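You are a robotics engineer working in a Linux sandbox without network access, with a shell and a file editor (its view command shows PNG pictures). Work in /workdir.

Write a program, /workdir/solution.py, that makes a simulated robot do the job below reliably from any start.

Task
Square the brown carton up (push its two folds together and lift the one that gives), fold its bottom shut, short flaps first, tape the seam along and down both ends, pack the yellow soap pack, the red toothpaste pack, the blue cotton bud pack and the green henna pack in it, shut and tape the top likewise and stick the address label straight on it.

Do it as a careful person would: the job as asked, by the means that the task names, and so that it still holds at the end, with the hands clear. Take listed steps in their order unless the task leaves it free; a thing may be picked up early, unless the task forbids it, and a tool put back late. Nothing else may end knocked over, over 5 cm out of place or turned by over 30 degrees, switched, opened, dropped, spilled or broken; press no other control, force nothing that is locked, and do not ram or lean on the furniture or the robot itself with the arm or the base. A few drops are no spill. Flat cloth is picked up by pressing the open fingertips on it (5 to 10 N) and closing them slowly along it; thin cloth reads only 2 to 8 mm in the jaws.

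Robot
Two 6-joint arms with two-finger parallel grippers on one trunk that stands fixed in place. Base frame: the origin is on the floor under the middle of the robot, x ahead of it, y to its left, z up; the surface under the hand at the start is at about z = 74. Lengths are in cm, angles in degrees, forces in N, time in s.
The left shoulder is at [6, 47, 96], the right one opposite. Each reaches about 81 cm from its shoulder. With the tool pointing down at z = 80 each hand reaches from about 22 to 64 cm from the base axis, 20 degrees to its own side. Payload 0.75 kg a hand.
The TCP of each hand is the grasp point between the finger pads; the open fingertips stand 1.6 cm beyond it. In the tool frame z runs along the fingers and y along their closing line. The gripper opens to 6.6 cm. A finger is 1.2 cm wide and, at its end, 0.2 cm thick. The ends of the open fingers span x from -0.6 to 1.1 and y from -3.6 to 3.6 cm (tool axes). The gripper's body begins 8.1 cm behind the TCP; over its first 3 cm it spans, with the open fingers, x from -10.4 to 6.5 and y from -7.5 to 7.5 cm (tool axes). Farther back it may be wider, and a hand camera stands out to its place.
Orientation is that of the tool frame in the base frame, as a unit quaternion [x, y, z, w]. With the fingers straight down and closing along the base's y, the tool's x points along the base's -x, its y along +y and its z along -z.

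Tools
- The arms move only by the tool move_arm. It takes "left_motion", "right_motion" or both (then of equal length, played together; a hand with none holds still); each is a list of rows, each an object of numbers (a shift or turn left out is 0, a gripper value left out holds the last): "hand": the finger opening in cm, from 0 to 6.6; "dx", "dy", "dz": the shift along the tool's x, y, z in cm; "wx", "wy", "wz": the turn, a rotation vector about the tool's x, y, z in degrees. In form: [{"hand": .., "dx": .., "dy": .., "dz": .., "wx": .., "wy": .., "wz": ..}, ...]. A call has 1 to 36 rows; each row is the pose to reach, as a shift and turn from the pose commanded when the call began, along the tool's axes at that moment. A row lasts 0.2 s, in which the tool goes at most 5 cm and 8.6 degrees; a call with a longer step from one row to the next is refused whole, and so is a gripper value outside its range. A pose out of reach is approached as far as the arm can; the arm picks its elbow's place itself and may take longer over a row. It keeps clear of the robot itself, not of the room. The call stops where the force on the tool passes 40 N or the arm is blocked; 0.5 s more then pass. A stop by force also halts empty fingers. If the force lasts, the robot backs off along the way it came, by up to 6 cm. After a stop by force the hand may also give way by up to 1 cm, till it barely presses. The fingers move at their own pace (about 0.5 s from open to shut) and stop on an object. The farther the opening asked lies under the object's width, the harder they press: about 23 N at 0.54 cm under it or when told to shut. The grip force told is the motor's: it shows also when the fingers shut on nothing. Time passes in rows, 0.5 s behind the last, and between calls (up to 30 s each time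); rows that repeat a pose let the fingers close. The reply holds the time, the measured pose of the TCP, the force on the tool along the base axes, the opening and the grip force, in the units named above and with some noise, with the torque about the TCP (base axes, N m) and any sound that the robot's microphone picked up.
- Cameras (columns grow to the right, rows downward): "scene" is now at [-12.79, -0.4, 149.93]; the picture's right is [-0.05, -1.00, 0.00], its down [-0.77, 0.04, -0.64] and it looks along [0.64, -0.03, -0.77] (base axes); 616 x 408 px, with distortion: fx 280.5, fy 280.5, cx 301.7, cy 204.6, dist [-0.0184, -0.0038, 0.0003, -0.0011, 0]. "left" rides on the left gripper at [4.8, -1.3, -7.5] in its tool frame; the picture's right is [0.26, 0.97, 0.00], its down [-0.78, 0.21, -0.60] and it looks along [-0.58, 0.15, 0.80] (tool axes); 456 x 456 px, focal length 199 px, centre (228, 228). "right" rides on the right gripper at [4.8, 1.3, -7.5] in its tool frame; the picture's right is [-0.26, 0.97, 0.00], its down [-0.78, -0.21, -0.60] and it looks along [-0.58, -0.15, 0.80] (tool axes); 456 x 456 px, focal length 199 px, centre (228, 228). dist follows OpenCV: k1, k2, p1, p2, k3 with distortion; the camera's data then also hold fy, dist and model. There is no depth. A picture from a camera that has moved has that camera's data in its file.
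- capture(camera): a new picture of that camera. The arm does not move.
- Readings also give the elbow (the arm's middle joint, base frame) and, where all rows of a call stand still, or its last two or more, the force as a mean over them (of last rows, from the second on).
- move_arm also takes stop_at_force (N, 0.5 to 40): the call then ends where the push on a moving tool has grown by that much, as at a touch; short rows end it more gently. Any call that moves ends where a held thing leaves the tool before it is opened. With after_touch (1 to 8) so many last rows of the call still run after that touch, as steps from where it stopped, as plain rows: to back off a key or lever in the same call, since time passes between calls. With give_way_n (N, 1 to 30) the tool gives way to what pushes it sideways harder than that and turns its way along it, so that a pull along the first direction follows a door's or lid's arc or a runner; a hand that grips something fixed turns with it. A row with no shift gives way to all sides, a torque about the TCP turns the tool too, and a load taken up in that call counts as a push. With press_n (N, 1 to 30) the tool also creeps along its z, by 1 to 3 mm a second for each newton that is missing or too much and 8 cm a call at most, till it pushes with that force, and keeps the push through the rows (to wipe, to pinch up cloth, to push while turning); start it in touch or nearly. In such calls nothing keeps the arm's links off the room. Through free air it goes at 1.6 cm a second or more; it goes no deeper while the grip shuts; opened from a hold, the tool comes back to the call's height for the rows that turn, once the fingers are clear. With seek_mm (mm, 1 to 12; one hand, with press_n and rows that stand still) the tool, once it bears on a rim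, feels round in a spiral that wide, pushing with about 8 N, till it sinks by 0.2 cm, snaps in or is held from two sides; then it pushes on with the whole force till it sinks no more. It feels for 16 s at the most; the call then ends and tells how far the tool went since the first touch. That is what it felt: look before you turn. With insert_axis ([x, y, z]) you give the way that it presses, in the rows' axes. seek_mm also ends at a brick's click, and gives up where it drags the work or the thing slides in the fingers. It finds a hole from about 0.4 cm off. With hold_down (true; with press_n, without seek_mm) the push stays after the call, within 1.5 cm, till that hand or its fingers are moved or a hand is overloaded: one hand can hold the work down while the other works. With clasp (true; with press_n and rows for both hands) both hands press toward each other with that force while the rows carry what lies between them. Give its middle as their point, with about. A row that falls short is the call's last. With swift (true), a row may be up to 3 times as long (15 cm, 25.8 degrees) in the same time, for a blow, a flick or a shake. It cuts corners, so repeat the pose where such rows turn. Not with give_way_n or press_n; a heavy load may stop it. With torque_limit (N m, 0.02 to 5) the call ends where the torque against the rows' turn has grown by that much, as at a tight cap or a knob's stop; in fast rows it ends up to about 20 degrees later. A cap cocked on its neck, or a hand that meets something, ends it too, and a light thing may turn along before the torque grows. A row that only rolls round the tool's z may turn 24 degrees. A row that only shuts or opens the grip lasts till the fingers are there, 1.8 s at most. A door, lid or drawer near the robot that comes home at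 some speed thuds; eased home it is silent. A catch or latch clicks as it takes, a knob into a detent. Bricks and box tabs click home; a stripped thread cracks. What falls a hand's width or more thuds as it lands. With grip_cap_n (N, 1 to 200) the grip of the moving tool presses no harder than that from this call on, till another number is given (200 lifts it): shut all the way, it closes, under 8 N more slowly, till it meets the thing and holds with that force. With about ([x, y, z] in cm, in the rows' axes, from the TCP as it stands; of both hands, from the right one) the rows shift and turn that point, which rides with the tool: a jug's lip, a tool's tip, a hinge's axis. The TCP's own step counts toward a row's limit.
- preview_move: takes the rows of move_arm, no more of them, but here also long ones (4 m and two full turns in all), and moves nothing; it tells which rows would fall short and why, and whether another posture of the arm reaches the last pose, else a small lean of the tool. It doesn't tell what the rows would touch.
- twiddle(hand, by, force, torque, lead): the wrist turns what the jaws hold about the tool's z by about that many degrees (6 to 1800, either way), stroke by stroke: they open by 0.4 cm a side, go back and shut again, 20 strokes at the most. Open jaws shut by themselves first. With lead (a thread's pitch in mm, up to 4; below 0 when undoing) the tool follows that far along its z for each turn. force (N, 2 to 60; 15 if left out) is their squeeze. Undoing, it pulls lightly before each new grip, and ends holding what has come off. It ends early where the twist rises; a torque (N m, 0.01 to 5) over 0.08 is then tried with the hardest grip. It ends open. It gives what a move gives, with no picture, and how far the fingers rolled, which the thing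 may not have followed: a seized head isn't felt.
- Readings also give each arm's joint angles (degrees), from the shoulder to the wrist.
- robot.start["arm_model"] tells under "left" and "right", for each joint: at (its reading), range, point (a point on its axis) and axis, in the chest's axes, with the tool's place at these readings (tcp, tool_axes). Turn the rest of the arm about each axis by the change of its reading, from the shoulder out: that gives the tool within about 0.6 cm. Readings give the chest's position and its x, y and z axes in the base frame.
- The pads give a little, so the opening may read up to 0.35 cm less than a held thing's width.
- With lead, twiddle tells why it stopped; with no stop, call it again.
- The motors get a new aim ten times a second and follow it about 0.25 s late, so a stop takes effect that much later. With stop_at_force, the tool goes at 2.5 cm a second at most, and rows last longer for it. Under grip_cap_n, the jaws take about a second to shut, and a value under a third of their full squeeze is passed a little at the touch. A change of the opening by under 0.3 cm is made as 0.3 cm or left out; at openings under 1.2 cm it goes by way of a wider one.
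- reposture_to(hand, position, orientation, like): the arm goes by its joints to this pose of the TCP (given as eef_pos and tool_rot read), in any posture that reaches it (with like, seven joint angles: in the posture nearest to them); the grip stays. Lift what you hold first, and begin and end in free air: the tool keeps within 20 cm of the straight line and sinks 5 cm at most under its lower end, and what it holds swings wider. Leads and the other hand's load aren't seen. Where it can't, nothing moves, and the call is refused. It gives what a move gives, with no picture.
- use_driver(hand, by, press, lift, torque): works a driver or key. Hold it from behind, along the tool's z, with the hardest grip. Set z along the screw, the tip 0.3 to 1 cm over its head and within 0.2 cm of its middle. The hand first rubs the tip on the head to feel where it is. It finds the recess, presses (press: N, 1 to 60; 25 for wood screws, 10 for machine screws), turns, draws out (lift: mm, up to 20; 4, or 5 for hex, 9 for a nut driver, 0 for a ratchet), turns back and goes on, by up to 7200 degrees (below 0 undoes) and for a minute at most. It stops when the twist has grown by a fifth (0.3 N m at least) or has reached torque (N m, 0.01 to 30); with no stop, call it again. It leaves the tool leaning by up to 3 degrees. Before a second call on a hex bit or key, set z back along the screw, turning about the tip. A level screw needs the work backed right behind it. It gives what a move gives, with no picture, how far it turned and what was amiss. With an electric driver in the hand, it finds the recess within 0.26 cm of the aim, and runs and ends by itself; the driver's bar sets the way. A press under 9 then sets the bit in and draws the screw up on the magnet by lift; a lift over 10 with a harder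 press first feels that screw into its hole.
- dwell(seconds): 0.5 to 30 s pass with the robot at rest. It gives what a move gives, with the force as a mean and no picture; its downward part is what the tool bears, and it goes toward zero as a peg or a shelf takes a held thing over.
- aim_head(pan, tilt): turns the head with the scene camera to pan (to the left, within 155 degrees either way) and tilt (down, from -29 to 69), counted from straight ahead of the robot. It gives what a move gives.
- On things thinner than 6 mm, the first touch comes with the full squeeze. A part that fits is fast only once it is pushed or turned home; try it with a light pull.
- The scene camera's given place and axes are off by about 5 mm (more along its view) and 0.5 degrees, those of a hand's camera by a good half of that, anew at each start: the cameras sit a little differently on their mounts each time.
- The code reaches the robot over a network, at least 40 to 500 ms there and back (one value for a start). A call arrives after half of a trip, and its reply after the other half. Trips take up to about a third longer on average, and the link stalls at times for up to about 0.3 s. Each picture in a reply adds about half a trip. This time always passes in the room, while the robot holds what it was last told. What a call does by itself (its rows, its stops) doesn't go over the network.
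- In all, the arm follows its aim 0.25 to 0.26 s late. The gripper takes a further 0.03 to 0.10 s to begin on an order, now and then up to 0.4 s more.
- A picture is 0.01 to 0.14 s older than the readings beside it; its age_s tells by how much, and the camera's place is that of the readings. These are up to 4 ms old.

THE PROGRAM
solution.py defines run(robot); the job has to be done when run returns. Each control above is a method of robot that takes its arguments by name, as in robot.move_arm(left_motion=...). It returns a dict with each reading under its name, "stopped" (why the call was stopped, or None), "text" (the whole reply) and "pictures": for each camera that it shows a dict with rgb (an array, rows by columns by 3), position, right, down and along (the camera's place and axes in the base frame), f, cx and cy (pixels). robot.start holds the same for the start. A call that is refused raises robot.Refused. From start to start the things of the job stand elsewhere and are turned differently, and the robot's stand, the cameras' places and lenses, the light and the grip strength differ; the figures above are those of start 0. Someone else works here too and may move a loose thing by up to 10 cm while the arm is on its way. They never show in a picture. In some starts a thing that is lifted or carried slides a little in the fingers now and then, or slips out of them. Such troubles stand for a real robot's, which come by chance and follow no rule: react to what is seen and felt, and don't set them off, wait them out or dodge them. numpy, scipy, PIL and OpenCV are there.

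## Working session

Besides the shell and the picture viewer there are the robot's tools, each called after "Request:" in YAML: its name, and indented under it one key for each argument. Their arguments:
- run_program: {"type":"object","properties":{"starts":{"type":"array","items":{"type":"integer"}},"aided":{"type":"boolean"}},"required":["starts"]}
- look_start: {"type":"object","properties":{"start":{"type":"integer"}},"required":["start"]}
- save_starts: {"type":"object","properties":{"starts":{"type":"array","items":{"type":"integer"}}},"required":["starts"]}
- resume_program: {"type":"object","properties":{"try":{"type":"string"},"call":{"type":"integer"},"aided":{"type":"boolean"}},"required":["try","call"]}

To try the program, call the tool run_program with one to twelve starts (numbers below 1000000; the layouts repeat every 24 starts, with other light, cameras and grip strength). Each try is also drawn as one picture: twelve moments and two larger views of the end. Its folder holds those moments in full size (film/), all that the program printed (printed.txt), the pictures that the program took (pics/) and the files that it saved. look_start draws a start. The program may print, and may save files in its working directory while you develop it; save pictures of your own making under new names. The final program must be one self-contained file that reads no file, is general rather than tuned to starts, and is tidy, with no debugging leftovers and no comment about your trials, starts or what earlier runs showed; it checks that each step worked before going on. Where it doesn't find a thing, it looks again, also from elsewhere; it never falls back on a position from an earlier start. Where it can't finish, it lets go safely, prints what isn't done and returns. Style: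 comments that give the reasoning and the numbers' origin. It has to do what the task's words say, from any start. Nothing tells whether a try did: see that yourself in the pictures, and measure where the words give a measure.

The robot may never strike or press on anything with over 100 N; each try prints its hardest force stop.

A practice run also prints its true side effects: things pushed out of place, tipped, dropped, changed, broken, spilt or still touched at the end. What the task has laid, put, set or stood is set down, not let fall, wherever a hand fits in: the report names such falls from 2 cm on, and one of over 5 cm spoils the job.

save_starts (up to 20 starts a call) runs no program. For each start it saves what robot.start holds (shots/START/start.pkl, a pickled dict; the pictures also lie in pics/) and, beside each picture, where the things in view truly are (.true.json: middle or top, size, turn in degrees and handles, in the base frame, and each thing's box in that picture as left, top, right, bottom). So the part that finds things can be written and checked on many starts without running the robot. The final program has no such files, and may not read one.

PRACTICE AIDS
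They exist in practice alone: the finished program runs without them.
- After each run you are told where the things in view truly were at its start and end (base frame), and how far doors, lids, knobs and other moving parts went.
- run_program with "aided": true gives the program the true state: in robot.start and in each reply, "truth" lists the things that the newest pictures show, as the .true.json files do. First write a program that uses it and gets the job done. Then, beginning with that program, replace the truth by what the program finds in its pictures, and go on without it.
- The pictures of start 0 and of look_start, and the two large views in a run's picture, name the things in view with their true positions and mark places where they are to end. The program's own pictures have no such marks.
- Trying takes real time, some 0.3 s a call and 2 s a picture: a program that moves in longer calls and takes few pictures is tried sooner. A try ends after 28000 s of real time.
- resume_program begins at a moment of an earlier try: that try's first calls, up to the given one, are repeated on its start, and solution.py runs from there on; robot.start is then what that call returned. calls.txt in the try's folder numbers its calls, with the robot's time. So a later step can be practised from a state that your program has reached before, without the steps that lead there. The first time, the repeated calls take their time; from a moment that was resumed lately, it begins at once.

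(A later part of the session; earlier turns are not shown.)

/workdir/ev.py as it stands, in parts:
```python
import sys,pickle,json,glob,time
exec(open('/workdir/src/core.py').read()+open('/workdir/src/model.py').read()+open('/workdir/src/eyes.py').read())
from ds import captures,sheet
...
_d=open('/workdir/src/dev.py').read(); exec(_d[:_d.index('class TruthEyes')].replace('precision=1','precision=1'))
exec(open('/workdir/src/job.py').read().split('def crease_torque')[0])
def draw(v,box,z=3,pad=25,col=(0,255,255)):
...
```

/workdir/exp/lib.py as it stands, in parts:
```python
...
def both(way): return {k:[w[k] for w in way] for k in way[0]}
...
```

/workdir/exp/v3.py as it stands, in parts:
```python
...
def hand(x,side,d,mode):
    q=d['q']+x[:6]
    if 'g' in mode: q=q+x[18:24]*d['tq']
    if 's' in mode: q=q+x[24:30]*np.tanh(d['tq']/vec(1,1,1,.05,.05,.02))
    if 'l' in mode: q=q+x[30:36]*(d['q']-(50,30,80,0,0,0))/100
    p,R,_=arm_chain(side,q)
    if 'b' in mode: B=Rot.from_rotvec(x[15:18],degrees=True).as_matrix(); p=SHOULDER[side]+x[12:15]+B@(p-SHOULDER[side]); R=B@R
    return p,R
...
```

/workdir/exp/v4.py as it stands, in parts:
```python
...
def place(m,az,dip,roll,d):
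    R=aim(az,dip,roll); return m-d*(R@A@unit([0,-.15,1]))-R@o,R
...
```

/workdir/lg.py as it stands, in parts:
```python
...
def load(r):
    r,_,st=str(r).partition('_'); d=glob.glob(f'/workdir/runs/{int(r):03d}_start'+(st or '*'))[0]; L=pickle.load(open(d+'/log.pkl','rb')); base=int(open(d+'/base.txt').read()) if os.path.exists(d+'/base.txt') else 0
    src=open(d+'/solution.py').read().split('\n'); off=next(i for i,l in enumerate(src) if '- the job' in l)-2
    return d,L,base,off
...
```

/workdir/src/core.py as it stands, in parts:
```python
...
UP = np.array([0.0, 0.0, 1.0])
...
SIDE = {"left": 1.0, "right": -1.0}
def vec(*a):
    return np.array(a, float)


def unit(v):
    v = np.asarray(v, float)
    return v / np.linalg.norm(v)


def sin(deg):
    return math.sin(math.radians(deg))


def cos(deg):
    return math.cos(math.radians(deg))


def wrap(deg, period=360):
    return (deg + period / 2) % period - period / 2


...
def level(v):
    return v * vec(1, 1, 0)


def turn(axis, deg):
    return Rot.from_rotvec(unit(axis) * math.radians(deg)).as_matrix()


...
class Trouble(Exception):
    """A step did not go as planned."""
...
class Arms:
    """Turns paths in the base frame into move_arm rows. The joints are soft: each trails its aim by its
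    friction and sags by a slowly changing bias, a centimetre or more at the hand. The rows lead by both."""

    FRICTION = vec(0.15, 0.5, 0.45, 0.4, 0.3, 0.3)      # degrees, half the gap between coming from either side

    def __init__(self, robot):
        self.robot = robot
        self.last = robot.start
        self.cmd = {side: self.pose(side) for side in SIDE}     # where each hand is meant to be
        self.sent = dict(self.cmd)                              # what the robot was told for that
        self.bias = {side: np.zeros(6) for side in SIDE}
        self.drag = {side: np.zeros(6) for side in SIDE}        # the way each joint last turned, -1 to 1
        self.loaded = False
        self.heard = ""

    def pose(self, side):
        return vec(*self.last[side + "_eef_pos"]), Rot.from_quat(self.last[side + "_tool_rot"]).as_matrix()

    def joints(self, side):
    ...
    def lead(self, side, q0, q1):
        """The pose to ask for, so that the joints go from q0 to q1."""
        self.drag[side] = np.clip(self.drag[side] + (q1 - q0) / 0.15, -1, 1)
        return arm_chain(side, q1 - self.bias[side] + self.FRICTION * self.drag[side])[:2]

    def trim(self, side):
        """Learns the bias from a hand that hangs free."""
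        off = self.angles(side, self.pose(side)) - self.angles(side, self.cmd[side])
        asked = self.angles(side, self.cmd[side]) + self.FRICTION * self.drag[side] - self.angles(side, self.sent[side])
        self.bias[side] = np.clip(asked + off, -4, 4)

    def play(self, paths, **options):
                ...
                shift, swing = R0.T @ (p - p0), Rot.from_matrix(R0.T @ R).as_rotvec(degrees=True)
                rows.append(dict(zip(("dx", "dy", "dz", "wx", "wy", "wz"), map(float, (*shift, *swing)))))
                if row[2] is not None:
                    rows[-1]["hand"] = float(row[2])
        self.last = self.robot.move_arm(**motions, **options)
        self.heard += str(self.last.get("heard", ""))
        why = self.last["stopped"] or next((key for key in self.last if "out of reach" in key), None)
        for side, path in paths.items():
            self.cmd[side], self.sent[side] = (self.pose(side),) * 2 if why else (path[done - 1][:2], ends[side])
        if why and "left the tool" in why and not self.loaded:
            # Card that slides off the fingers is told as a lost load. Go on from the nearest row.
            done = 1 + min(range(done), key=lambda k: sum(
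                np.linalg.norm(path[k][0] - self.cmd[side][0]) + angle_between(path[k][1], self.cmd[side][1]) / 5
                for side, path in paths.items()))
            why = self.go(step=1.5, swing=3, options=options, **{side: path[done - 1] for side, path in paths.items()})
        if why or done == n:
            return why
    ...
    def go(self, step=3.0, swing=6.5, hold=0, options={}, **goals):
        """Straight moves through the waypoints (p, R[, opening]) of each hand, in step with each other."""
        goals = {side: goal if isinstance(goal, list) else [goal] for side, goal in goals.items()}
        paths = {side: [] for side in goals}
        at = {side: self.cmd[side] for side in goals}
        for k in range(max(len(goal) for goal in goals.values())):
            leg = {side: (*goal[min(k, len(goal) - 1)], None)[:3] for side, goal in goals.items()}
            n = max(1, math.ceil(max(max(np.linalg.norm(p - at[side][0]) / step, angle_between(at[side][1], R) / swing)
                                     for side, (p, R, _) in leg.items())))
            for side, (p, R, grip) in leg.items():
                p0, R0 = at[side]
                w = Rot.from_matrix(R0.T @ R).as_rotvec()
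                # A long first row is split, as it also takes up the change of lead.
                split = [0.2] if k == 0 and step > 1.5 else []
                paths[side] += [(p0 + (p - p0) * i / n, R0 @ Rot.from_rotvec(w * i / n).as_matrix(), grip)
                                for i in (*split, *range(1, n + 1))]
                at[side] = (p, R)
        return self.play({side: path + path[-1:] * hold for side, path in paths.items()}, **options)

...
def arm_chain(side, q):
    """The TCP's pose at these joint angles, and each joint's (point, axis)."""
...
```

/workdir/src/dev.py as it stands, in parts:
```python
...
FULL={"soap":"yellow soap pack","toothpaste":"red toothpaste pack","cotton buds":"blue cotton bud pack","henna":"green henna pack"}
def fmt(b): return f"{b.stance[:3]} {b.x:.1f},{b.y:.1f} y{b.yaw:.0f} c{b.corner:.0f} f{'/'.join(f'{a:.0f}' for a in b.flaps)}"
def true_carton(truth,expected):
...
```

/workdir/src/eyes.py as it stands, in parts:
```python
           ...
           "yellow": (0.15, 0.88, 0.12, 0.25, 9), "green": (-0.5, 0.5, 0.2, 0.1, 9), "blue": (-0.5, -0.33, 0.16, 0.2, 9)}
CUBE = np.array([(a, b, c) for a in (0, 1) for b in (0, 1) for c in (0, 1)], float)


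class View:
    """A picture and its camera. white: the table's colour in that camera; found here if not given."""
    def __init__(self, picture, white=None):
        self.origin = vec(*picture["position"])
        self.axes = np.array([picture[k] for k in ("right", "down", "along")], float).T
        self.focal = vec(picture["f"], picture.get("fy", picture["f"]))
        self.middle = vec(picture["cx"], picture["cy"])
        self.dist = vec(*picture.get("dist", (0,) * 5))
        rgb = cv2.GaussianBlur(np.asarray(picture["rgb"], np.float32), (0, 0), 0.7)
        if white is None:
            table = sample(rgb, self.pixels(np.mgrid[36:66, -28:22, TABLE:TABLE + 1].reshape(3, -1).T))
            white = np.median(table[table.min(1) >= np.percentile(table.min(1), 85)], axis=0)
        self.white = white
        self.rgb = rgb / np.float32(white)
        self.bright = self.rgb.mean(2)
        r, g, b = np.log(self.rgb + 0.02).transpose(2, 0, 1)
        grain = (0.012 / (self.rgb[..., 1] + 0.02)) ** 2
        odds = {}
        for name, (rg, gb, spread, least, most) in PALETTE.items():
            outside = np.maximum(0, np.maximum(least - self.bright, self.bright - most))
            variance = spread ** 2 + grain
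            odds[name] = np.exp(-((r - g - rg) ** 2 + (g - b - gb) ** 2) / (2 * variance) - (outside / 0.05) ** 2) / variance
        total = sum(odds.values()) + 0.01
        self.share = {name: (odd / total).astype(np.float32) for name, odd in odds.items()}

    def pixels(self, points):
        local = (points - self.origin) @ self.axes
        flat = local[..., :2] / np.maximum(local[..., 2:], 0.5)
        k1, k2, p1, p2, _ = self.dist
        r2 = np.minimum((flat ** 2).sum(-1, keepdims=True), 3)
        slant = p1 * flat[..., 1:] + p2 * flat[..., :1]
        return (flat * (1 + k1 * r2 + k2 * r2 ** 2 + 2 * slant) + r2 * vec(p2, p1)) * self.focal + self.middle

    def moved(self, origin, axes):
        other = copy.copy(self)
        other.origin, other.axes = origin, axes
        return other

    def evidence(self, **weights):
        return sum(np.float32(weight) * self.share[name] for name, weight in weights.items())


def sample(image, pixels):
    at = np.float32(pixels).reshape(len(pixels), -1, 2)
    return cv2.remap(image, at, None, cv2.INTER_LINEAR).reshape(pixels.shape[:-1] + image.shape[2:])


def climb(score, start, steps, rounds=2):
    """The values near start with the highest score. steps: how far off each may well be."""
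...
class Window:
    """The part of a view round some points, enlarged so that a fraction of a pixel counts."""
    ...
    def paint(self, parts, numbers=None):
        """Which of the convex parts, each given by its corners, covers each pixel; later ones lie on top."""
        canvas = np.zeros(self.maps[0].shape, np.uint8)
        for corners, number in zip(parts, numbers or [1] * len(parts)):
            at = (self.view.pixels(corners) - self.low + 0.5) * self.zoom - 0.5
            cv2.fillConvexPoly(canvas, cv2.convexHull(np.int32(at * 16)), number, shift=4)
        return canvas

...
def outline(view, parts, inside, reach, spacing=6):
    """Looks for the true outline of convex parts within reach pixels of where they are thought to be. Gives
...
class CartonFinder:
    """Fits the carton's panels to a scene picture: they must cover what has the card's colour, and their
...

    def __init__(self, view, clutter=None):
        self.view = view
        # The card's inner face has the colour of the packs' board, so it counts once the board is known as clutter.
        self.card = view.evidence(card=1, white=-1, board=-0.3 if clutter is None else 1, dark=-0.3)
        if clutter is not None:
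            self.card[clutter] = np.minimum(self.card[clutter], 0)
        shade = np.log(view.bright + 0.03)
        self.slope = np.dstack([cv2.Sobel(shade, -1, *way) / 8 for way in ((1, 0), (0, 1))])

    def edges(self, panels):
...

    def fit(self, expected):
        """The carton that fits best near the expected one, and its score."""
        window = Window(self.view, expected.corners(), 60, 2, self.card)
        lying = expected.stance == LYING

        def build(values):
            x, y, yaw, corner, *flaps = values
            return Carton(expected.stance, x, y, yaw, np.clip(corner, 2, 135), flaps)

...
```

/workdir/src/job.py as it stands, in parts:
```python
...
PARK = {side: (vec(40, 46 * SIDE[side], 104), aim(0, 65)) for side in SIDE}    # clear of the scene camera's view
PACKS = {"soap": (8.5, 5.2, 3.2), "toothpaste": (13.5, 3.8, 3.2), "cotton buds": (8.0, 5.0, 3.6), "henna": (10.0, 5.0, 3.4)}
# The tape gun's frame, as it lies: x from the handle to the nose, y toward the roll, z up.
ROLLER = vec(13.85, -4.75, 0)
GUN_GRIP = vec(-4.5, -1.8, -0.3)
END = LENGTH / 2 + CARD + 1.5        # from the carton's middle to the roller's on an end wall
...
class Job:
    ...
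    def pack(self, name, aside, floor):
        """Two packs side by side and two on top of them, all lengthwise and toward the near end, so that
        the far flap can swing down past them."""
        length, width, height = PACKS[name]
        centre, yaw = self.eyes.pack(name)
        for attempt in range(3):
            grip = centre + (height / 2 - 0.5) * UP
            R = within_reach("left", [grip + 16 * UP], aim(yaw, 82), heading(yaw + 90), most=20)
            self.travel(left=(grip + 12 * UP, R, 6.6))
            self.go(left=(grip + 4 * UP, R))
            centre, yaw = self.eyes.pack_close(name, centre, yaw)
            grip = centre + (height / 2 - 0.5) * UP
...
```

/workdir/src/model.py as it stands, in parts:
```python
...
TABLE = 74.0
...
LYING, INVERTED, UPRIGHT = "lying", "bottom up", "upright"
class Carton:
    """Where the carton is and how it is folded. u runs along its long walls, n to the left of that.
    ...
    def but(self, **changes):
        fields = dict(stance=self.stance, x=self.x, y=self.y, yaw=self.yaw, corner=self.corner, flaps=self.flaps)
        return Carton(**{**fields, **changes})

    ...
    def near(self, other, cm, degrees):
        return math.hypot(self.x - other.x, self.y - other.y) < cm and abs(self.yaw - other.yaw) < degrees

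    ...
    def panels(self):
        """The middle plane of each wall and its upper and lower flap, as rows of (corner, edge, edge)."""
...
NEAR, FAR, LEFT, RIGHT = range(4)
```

```bash
cd /workdir && python3 - <<'P'
s=open('src/core.py').read()
s=s.replace('''    return Rot.from_rotvec(unit(axis) * math.radians(deg)).as_matrix()
''','''    return rotation(unit(axis) * deg)


def rotation(degrees):
    """The matrix of a rotation vector."""
    return cv2.Rodrigues(np.radians(degrees))[0]
''')
s=s.replace('''    """Turns paths in the base frame into move_arm rows. The joints are soft: each trails its aim by its
    friction and sags by a slowly changing bias, a centimetre or more at the hand. The rows lead by both."""''','''    """Turns paths in the base frame into move_arm rows. Each joint's reading is off by a fixed offset. The
    joints are soft too: each trails its aim by its friction and sags by a slowly changing bias. Either
    makes a centimetre or more at the hand, so the rows allow for all three."""''')
s=s.replace('''        self.cmd = {side: self.pose(side) for side in SIDE}     # where each hand is meant to be
        self.sent = dict(self.cmd)                              # what the robot was told for that
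''','''        self.offset = {side: np.zeros(6) for side in SIDE}      # true joint angles less their readings
        self.cmd = {side: self.pose(side) for side in SIDE}     # where each hand is meant to be
        self.sent = dict(self.cmd)                              # what the robot was told for that
''')
s=s.replace('''    def pose(self, side):
        return vec(*self.last[side + "_eef_pos"]), Rot.from_quat(self.last[side + "_tool_rot"]).as_matrix()
''','''    def reading(self, side):
        return vec(*self.last[side + "_eef_pos"]), Rot.from_quat(self.last[side + "_tool_rot"]).as_matrix()

    def pose(self, side):
        return arm_chain(side, self.angles(side, self.reading(side)) + self.offset[side])[:2]

    def correct(self, side, offset):
        self.cmd[side] = arm_chain(side, self.angles(side, self.cmd[side]) + offset - self.offset[side])[:2]
        self.offset[side] = offset
''')
s=s.replace("q1 - self.bias[side] + self.FRICTION","q1 - self.offset[side] - self.bias[side] + self.FRICTION")
s=s.replace('''        off = self.angles(side, self.pose(side)) - self.angles(side, self.cmd[side])
        asked = self.angles(side, self.cmd[side]) + self.FRICTION * self.drag[side] - self.angles(side, self.sent[side])
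        self.bias[side] = np.clip(asked + off, -4, 4)''','''        lag = self.angles(side, self.reading(side)) - self.angles(side, self.sent[side])
        self.bias[side] = np.clip(lag + self.FRICTION * self.drag[side], -4, 4)''')
s=s.replace("(self.pose(side),) * 2 if why","(self.pose(side), self.reading(side)) if why")
s=s.replace("R0 @ Rot.from_rotvec(w * i / n).as_matrix()","R0 @ rotation(w * i / n)").replace("w = Rot.from_matrix(R0.T @ R).as_rotvec()","w = Rot.from_matrix(R0.T @ R).as_rotvec(degrees=True)")
open('src/core.py','w').write(s)

s=open('src/model.py').read()
s+='''

# ---------------------------------------------------------------- the other things

BOARD = TABLE + 0.8                  # the packs and the tape gun lie on boards
# Length, width, height and colour.
PACKS = {"soap": (8.5, 5.2, 3.2, "yellow"), "toothpaste": (13.5, 3.8, 3.2, "red"),
         "cotton buds": (8.0, 5.0, 3.6, "blue"), "henna": (10.0, 5.0, 3.4, "green")}
LABEL, FEEDER = (11.4, 7.6), 82.3    # the label's size, and its height on the feeder


def block(centre, *size):
    return np.add(centre, np.array([(a, b, c) for a in (-0.5, 0.5) for b in (-0.5, 0.5) for c in (-0.5, 0.5)]) * size)


def drum(x, y, radius, *heights):
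    return np.array([(x + radius * cos(a), y + radius * sin(a), z) for z in heights for a in range(0, 360, 10)])


# The tape gun's frame, as it lies: x from the handle to the nose, y toward the roll, z up.
GUN_HALF = 2.9
ROLL, HUB = drum(3.6, 1, 5.3, -2.5, 2.5), drum(3.6, 1, 3.7, 2.6)
HANDLE = block((-8.8, -1.8, 0), 13, 2.2, 3)
ROLLER = vec(13.85, -4.75, 0)
'''
open('src/model.py','w').write(s)
s=open('src/job.py').read()
a=s.index('PACKS = {'); b=s.index('GUN_GRIP'); s=s[:a]+s[b:]
s=s.replace("length, width, height = PACKS[name]","length, width, height, _ = PACKS[name]")
open('src/job.py','w').write(s)

s=open('src/eyes.py').read()
s=s.replace('CUBE = np.array([(a, b, c) for a in (0, 1) for b in (0, 1) for c in (0, 1)], float)\n','')
a=s.index('    def fit(self, expected):')
s=s[:a]+'''    def fit(self, expected, loose=(), rough=False):
        """The carton that fits best near the expected one, and its score. loose: the flaps that may have moved."""
        window = Window(self.view, expected.corners(), 60, 1 if rough else 2, self.card)
        lying = expected.stance == LYING

        def build(values):
            x, y, yaw, corner, *flaps = values
            return expected.but(x=x, y=y, yaw=yaw, corner=np.clip(corner, 2, 135), flaps=flaps)

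        def score(values, edges=4):
            box = build(values)
            # What can't be seen stays as expected.
            doubt = np.abs(np.subtract(box.flaps, expected.flaps)).sum() + (0 if lying else 4 * abs(box.corner - expected.corner))
            return window.score(box.corners()) + (edges and edges * self.edges(box.panels())) - 0.8 * doubt

        def adjust(values, which, steps, **how):
            def changed(part):
                result = values.copy()
                result[which] = part
                return result
            return changed(climb(lambda part: score(changed(part), **how), values[which], steps, 1))

        values = vec(expected.x, expected.y, expected.yaw, expected.corner, *expected.flaps)
        values = adjust(values, [0, 1, 2], (3, 3, 10), edges=0)
        for reach in () if rough else (3, 1, 0.5):
            for k in loose:
                values = max((np.r_[values[:4 + k], angle, values[5 + k:]] for angle in (values[4 + k], *range(-75, 120, 6))), key=score)
                values = adjust(values, [4 + k], [3])
            values = adjust(values, [0, 1, 2, 3], reach * vec(0.5, 0.5, 2, 6 if lying else 1.5))
        return build(values), score(values)

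    def search(self, *kinds):
        """The best fit to any of these kinds of carton, wherever it is."""
        count, _, stats, middles = cv2.connectedComponentsWithStats(np.uint8(cv2.blur(self.card, (9, 9)) > 0.3))
        # Of the card-coloured patches, the carton is the largest over the table in front of the robot.
        places = [self.view.on_level(middle, TABLE + 3) for middle in middles]
        patches = [k for k in range(1, count) if 15 < places[k][0] < 70 and abs(places[k][1]) < 32]
        if not patches:
            raise Trouble("the carton is not to be seen")
        middle = middles[max(patches, key=lambda k: stats[k, cv2.CC_STAT_AREA])]
        guesses = []
        for kind in kinds:
            if kind.stance == LYING:
                shapes = [kind.but(corner=corner) for corner in (2, 28, 60, 90)]
            else:
                shapes = [kind] + [kind.but(flaps=(*kind.flaps[:2], angle, angle)) for angle in (-48, -8, 54)]
            for shape in shapes:
                for by in (0, -30, 30, -65, 65):
                    guess = shape.but(yaw=shape.yaw + by)
                    shift = self.view.on_level(middle, guess.centre[2]) - guess.centre
                    guesses.append(self.fit(guess.but(x=guess.x + shift[0], y=guess.y + shift[1]), rough=True))
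        fits = []
        for stance in {kind.stance for kind in kinds}:
            best = sorted((fit for fit in guesses if fit[0].stance == stance), key=lambda fit: -fit[1])[:4]
            fits += [self.fit(guess, () if stance == LYING else (LEFT, RIGHT, NEAR, FAR)) for guess, _ in best]
        return max(fits, key=lambda fit: fit[1])

    def misfit(self, box):
        """The share of the carton's outline that is not card, plus the card round it that it leaves out."""
        corners = box.corners()
        window = Window(self.view, corners, 15, 1, self.card)
        covered, card = window.paint(corners) > 0, window.maps[0]
        return (np.maximum(card, 0)[~covered].sum() + np.maximum(-card - 0.3, 0)[covered].sum()) / max(covered.sum(), 1)


def spot(view, image, z, size, xs, ys, yaws):
    """Where a patch of that size at the height z stands out best from its surroundings: x, y, yaw and by how much."""
    cells = np.mgrid[xs[0]:xs[1]:0.3, ys[0]:ys[1]:0.3, z:z + 1][..., 0].transpose(1, 2, 0)
    plan = sample(image, view.pixels(cells))
    around = np.mgrid[-12:12.1:0.3, -12:12.1:0.3].transpose(1, 2, 0)
    found = []
    for yaw in yaws:
        out = (np.abs(around @ turn(UP, yaw)[:2, :2]) - np.divide(size, 2)).max(2)
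        inner, ring = out < 0, (out > 0.15 * size[1]) & (out < 2 + 0.15 * size[1])
        response = cv2.filter2D(plan, -1, inner / inner.sum() - 1.5 * ring / ring.sum(), borderType=cv2.BORDER_CONSTANT)
        best = np.unravel_index(response.argmax(), response.shape)
        found.append((*cells[best][:2], yaw, response[best]))
    return max(found, key=lambda place: place[3])


def lay(view, parts, maps, centre, yaw, numbers=None, leeway=1.5):
    """Shifts and turns a thing on its level until its parts lie on their colours. Gives its middle, its
    direction, and the mean evidence under it."""
    def placed(values):
        return [part @ turn(UP, values[2]).T + vec(*values[:2], centre[2]) for part in parts]
    start = vec(*centre[:2], yaw)
    scale = view.focal[0] / np.linalg.norm(centre - view.origin)
    window = Window(view, np.concatenate(placed(start)), 4 * leeway * scale, 3 if scale < 6 else 1, *maps)
    best = climb(lambda values: window.score(placed(values), numbers), start, leeway * vec(1, 1, 7))
    area = cv2.countNonZero(window.paint(placed(best))) / window.zoom ** 2
    return vec(*best[:2], centre[2]), best[2], window.score(placed(best), numbers) / max(area, 1)


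class Eyes:
    def __init__(self, arms):
        self.arms = arms
        self.white = {}
        self.clutter = None
        # How each camera truly sits against what is told of it: shift and turn, a hand's in its tool frame.
        self.error = {camera: np.zeros(6) for camera in ("scene", *SIDE)}
        self.mount = {}
        for side in SIDE:
            (p, R), picture = arms.reading(side), arms.last["pictures"][side]
            self.mount[side] = R.T @ (picture["position"] - p), R.T @ np.transpose([picture[k] for k in ("right", "down", "along")])

    def shot(self, camera):
        """A picture with the camera's place as told, and for a hand the joint readings that go with it."""
        view = View(self.arms.picture(camera), self.white.get(camera))
        self.white[camera] = view.white
        if camera == "scene":
            return camera, view, None
        origin, axes = self.mount[camera]
        R = view.axes @ axes.T
        return camera, view, self.arms.angles(camera, (view.origin - R @ origin, R))

    def placed(self, shot, error, offset):
        camera, view, angles = shot
        shift, swing = error[camera][:3], rotation(error[camera][3:])
        if camera == "scene":
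            return view.moved(view.origin + shift, swing @ view.axes)
        (p, R, _), (origin, axes) = arm_chain(camera, angles + offset[camera]), self.mount[camera]
        return view.moved(p + R @ (origin + shift), R @ swing @ axes)

    def view(self, camera="scene"):
        return self.placed(self.shot(camera), self.error, self.arms.offset)

    def calibrate(self, shots, box):
        """Finds the joints' offsets and the cameras' errors with which the flat carton's outline fits all
        the pictures at once. Returns the share of the outline that then fits to a pixel."""
        # What each unknown may well be: the carton's place, three cameras' errors, two arms' offsets.
        spread = np.r_[2, 2, 2, [0.35] * 3, [0.35] * 3, 2 * [0.3, 0.3, 0.6, 0.3, 0.3, 0.3], 2 * [1, 0.5, 0.5, 3, 3, 3]]
        middle = box.corners().mean((0, 1))

        def unpack(x):
            return dict(zip(self.error, x[3:21].reshape(3, 6))), dict(zip(SIDE, x[21:].reshape(2, 6)))

        def views(x):
            # Moving the cameras against the carton comes to the same as moving the carton.
            back = turn(UP, -x[2])
            placed = [self.placed(shot, *unpack(x)) for shot in shots]
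            return [view.moved(middle + back @ (view.origin - middle - vec(*x[:2], 0)), back @ view.axes) for view in placed]

        def misses(x):
            return np.concatenate([((view.pixels(points) - seen) * normals).sum(1) for view, (points, seen, normals) in zip(views(x), found)])

        x = np.zeros(len(spread))
        for reach in (25, 12, 5, 3):
            found = [outline(view, box.corners(), view.evidence(card=1, board=1, white=-1), reach) for view in views(x)]
            noise = max(1.5, reach / 3)
            x = least_squares(lambda x: np.r_[np.arcsinh(3 * misses(x) / noise) / 3, x / spread], x, x_scale=spread, max_nfev=6).x
        self.error, offset = unpack(x)
        for side in SIDE:
            self.arms.correct(side, offset[side])
        return np.mean(np.abs(misses(x)) < 1)

    # ------------------------------------------------------------ the carton

    def flat_carton(self):
        """Finds the carton as it lies at first, and notes all else that has a colour as clutter."""
        view = self.view()
        finder = CartonFinder(view)
        box, _ = finder.search(Carton(LYING, 40, 0, -90, corner=2))
        own = Window(view, box.centre, 9999, 1, view.bright).paint(box.corners())
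        coloured = np.uint8(view.evidence(white=1, dark=1) < 0.5)
        self.clutter = cv2.dilate(coloured, np.ones((5, 5))) > cv2.dilate(own, np.ones((7, 7)))
        return box

    def carton(self, expected, loose=(), *others):
        """The carton, as expected or, if that fits badly, anywhere and perhaps like one of the others."""
        self.latest = self.view()
        finder = CartonFinder(self.latest, self.clutter)
        fit = finder.fit(expected, loose)
        if finder.misfit(fit[0]) > 0.045:
            wider = finder.search(expected, *others)
            if wider[1] > fit[1] + 100:
                fit = wider
        return fit[0]

    def still_there(self, box):
        """The hands are in the picture, so only a clearly better fit elsewhere counts as a move."""
        view = self.view()
        finder = CartonFinder(view, self.clutter, dark=0)
        found, _ = finder.fit(box, rough=True)
        window = Window(view, box.corners(), 60, 1, finder.card)
        return found.near(box, 0.8, 3) or window.score(found.corners()) < window.score(box.corners()) + 200

    def table_edge(self):
        """Where the bright table top begins, ahead of the robot."""
        view = self.view()
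        xs, ys = np.arange(18, 50, 0.25), np.arange(-30, 25)
        at = view.pixels(np.stack(np.broadcast_arrays(xs, ys[:, None], TABLE), 2))
        bright = sample(view.bright * view.share["white"], at)
        # Its front face shows about half as bright.
        top = cv2.erode(np.uint8(bright > 0.7), np.ones((1, 5)), anchor=(0, 0))
        first = xs[top.argmax(1)][top.any(1)]
        return np.percentile(first, 30) if len(first) else xs[0]

    # ------------------------------------------------------------ the other things

    def pack(self, name, edge, near=None):
        """A pack's middle, direction and size as it lies. near: where the left hand's camera is to look for it."""
        *size, colour = PACKS[name]
        view = self.view("left" if near else "scene")
        own = view.evidence(**{colour: 1}) + (colour == "yellow") * 0.6 * view.share["tape"]
        # Its white band tells nothing, as the table is white too.
        image = own - view.evidence(board=1, card=0.7, white=0.1, **{other[3]: 0.5 for other in PACKS.values() if other[3] != colour})
        if near:
            centre, yaw, size = near
        else:
            x, y, yaw, _ = spot(view, own, BOARD + size[2] - 0.7, size[:2], (edge, edge + 39), (-22, 60), range(-60, 120, 15))
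            centre = vec(x, y, BOARD + size[2] / 2)
        centre, yaw, fit = lay(view, [block(0, *size)], [image], centre, yaw)
        return (centre, yaw, size) if fit > 0.3 else None

    def gun(self, near=None):
        """The lying tape gun's middle and direction. near: where the right hand's camera is to look for it."""
        view = self.view("right" if near else "scene")
        plain = view.evidence(white=1, dark=0.5, card=0.5, board=0.5)
        maps = view.evidence(tape=1, yellow=1) - plain - view.share["red"], view.share["red"] - plain - view.share["tape"]
        if near:
            guesses = [near]
        else:
            x, y, _, _ = spot(view, view.evidence(tape=1, red=1), BOARD + 5, (10, 10), (20, 75), (-65, 10), [0])
            guesses = [(vec(x, y, BOARD + GUN_HALF) - turn(UP, yaw) @ level(ROLL.mean(0)), yaw) for yaw in range(-90, 91, 30)]
        centre, yaw, fit = max((lay(view, [ROLL, HUB, HANDLE], maps, *guess, [1, 2, 2]) for guess in guesses), key=lambda fit: fit[2])
        return (centre, yaw) if fit > 0.5 else None

    def label(self, near=None):
        """The label's middle and direction on its feeder. near: where the right hand's camera is to look for it."""
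        view = self.view("right" if near else "scene")
        paper = np.clip((view.bright - 0.35) / 0.25, 0, 1) * view.share["white"]
        if near:
            centre, yaw = near
        else:
            x, y, yaw, _ = spot(view, paper, FEEDER, LABEL, (25, 75), (-68, -25), range(-30, 31, 10))
            centre = vec(x, y, FEEDER)
        centre, yaw, fit = lay(view, [block(0, *LABEL, 0)], [2 * paper - 1], centre, yaw, leeway=0.7)
        return (centre, yaw) if fit > 0.3 else None
'''
s=s.replace('def __init__(self, view, clutter=None):','def __init__(self, view, clutter=None, dark=-0.3):').replace("else 1, dark=-0.3)","else 1, dark=dark)")
s=s.replace('''    def moved(self''','''    def on_level(self, pixel, z):
        """Roughly the point at the height z that a pixel shows."""
        ray = self.axes @ np.r_[(pixel - self.middle) / self.focal, 1]
        return self.origin + ray * (z - self.origin[2]) / ray[2]

    def moved(self''')
s=s.replace("np.percentile(table.min(1), 85)","np.percentile(table.min(1), 88)")
open('src/eyes.py','w').write(s)
P
cat >> ev.py <<'E'
class Replay:
    """stands in for Arms: hands out given pictures"""
    def __init__(s,start): s.last=start; s.offset={k:np.zeros(6) for k in SIDE}; s.pics=dict(start['pictures'])
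    reading=Arms.reading; joints=Arms.joints; angles=Arms.angles; pose=Arms.pose
    def correct(s,side,o): s.offset[side]=o
    def picture(s,cam): return s.pics[cam]
    def show(s,c):
        s.pics[c['cam']]=c['pic']
        if c['last']: s.last=c['last']
def shot_truth(s):
    T={}
    for f in glob.glob(f'/workdir/shots/{s}/pics/*.true.json'):
        d=json.load(open(f))
        for t in next(x for x in d.values() if isinstance(x,list) and x and isinstance(x[0],dict)): T[t['name']]=t
    return T
E
cat > exp/v5.py <<'E'
exec(open('/workdir/ev.py').read())
for S in range(20):
    A=Replay(shot(S)); E=Eyes(A); T=shot_truth(S); t=time.time()
    b=E.flat_carton(); tb=true_carton(T.values(),b); edge=E.table_edge(); o=f'{S} {time.time()-t:.1f}s '+(f'carton {b.x-tb.x:.1f},{b.y-tb.y:.1f},{b.yaw-tb.yaw:.0f}' if tb else fmt(b))+f' c{b.corner:.0f} edge {edge:.1f}'
    if 'beige parts board' in T: o+=f"({T['beige parts board']['centre'][0]-edge:.0f})"
    for n in PACKS:
        r=E.pack(n,edge); tt=T[FULL[n]]; o+=f" | {r[0][0]-tt['centre'][0]:.1f},{r[0][1]-tt['centre'][1]:.1f},{wrap(r[1]-tt['yaw'],180):.0f}" if r else ' | none'
    r=E.label(); tt=T['address label']; o+=f" | L {r[0][0]-tt['centre'][0]:.1f},{r[0][1]-tt['centre'][1]:.1f},{wrap(r[1]-tt['yaw']-90,180):.0f}" if r else ' | none'
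    g=E.gun(); o+=f" | G {(turn(UP,-tt['yaw']-90)@(g[0]-tt['centre']))[:2]} {g[1]-tt['yaw']-90:.0f}" if g else ' | none'
    print(o)
E
python3 exp/v5.py
```

```text
0 2.0s carton -0.5,-0.7,-1 c3 edge 21.8(17) | none | -0.6,-0.2,1 | -0.3,-0.0,4 | -0.6,-0.2,3 | L -13.1,-6.2,2 | G [-4.1 12.9] 0
1 1.9s carton 0.1,-0.6,-1 c2 edge 29.8(22) | 25.5,27.1,82 | 0.3,-0.4,1 | -24.7,25.3,4 | 0.3,-0.4,3 | L 19.7,-18.1,-25 | G [-3.1 13.2] -1
2 2.1s carton -0.3,0.1,-0 c2 edge 24.5(19) | 27.3,24.4,-80 | -0.4,0.3,2 | -0.2,0.7,8 | -0.4,0.4,3 | L -18.7,-5.3,5 | G [-4.3 14.1] -1
3 1.9s carton -0.5,0.1,-1 c2 edge 29.2(22) | -0.3,0.5,2 | -0.2,0.7,1 | -29.3,28.0,-5 | -0.2,0.5,1 | L -0.2,-0.0,1 | G [-3.8 13.9] 1
4 2.0s carton 1.0,0.5,-0 c2 edge 30.5(20) | 1.2,1.1,5 | 1.5,1.5,5 | 2.1,1.7,12 | 1.7,1.3,4 | L 7.1,18.5,-54 | G [-2.9 14. ] -1
5 2.2s carton 0.2,-0.5,-2 c2 edge 29.0(22) | 0.3,-0.4,4 | 0.5,-0.2,5 | -27.6,26.2,-3 | 0.4,-0.5,2 | L 19.5,-2.3,17 | G [-4.1 13.6] -1
6 1.9s carton 0.0,0.7,-1 c2 edge 25.0(19) | 29.0,27.2,-87 | 0.4,1.4,1 | 0.8,1.7,8 | 0.5,1.2,2 | L -0.4,0.8,0 | G [-3.6 14.5] -1
7 1.9s carton -0.8,-0.2,-0 c2 edge 24.2(20) | 26.9,24.6,-83 | -0.7,-0.0,2 | -0.8,0.6,12 | -0.7,0.1,2 | L -21.1,-5.9,-3 | G [-3.9 13.8] -0
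8 1.9s carton 0.9,1.0,1 c3 edge 25.8(18) | 0.9,1.3,3 | 1.0,1.2,1 | 1.3,1.6,5 | 1.0,1.3,1 | L -18.4,-4.0,3 | G [-2.7 14.9] -0
9 1.9s carton -0.5,0.4,-1 c2 edge 29.2(20) | -0.4,0.8,4 | -0.1,0.9,1 | 0.2,1.6,12 | -0.1,0.8,1 | L -22.8,-2.8,6 | G [-4.  13.9] -1
10 1.8s carton 0.3,-0.3,1 c2 edge 29.8(19) | -0.1,-0.3,2 | -0.0,-0.3,1 | -25.7,25.7,-1 | 0.0,-0.2,3 | L -19.4,-5.0,0 | G [-3.2 13.5] -1
11 1.9s carton 0.5,0.2,-0 c2 edge 22.5(18) | -0.0,0.3,0 | 0.1,0.6,1 | 0.3,1.2,13 | 0.2,0.6,2 | L -16.2,-4.1,-1 | G [-3.4 14.1] -1
12 2.0s carton 0.6,0.3,0 c4 edge 25.5(18) | 28.9,25.6,-82 | 0.9,0.7,1 | -23.7,29.9,-74 | 1.0,0.7,2 | L -15.0,-4.8,-2 | G [-2.8 14. ] -1
13 2.0s carton 0.6,0.0,-1 c2 edge 23.0(15) | 28.9,28.0,-34 | 0.6,0.1,1 | 0.8,0.8,11 | 0.7,0.3,5 | L 6.9,22.0,-24 | G [-3.  13.8] -1
14 2.1s carton 0.5,-0.2,1 c2 edge 30.0(20) | -0.2,-0.4,5 | -0.1,-0.5,3 | 0.1,0.4,14 | -0.0,-0.1,5 | L 8.5,18.6,-33 | G [-2.9 13.7] -0
15 2.0s carton -0.6,-0.4,0 c2 edge 24.5(19) | 27.3,25.7,-84 | -0.5,-0.1,1 | -0.5,0.4,12 | -0.5,0.1,4 | L -19.7,-5.0,5 | G [-3.4 13.3] 1
16 2.4s carton 0.3,0.3,-0 c2 edge 35.0(11) | 0.5,0.6,0 | 0.3,0.5,-2 | 0.3,0.9,-3 | 0.4,0.7,-0 | L 13.9,15.0,46 | G [-23.8  10.4] 179
17 2.1s carton -0.3,-0.0,0 c2 edge 22.2(17) | -0.3,0.2,-1 | -0.2,0.4,0 | 0.1,1.0,11 | -0.1,0.3,1 | L -16.3,-4.8,-0 | G [-3.4 13.6] -0
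18 1.9s carton 0.0,0.1,0 c2 edge 30.0(21) | -0.0,0.2,3 | -0.2,0.2,2 | -0.0,0.9,13 | -0.1,0.5,3 | L -23.9,-5.2,-24 | G [-2.7 13.9] 0
19 2.0s carton -0.2,0.1,0 c2 edge 29.2 | 27.9,26.4,-86 | -0.2,0.4,1 | 0.1,0.8,7 | -0.1,0.5,2 | L 0.2,-0.4,-1 | G [-3.4 13.6] -0
```

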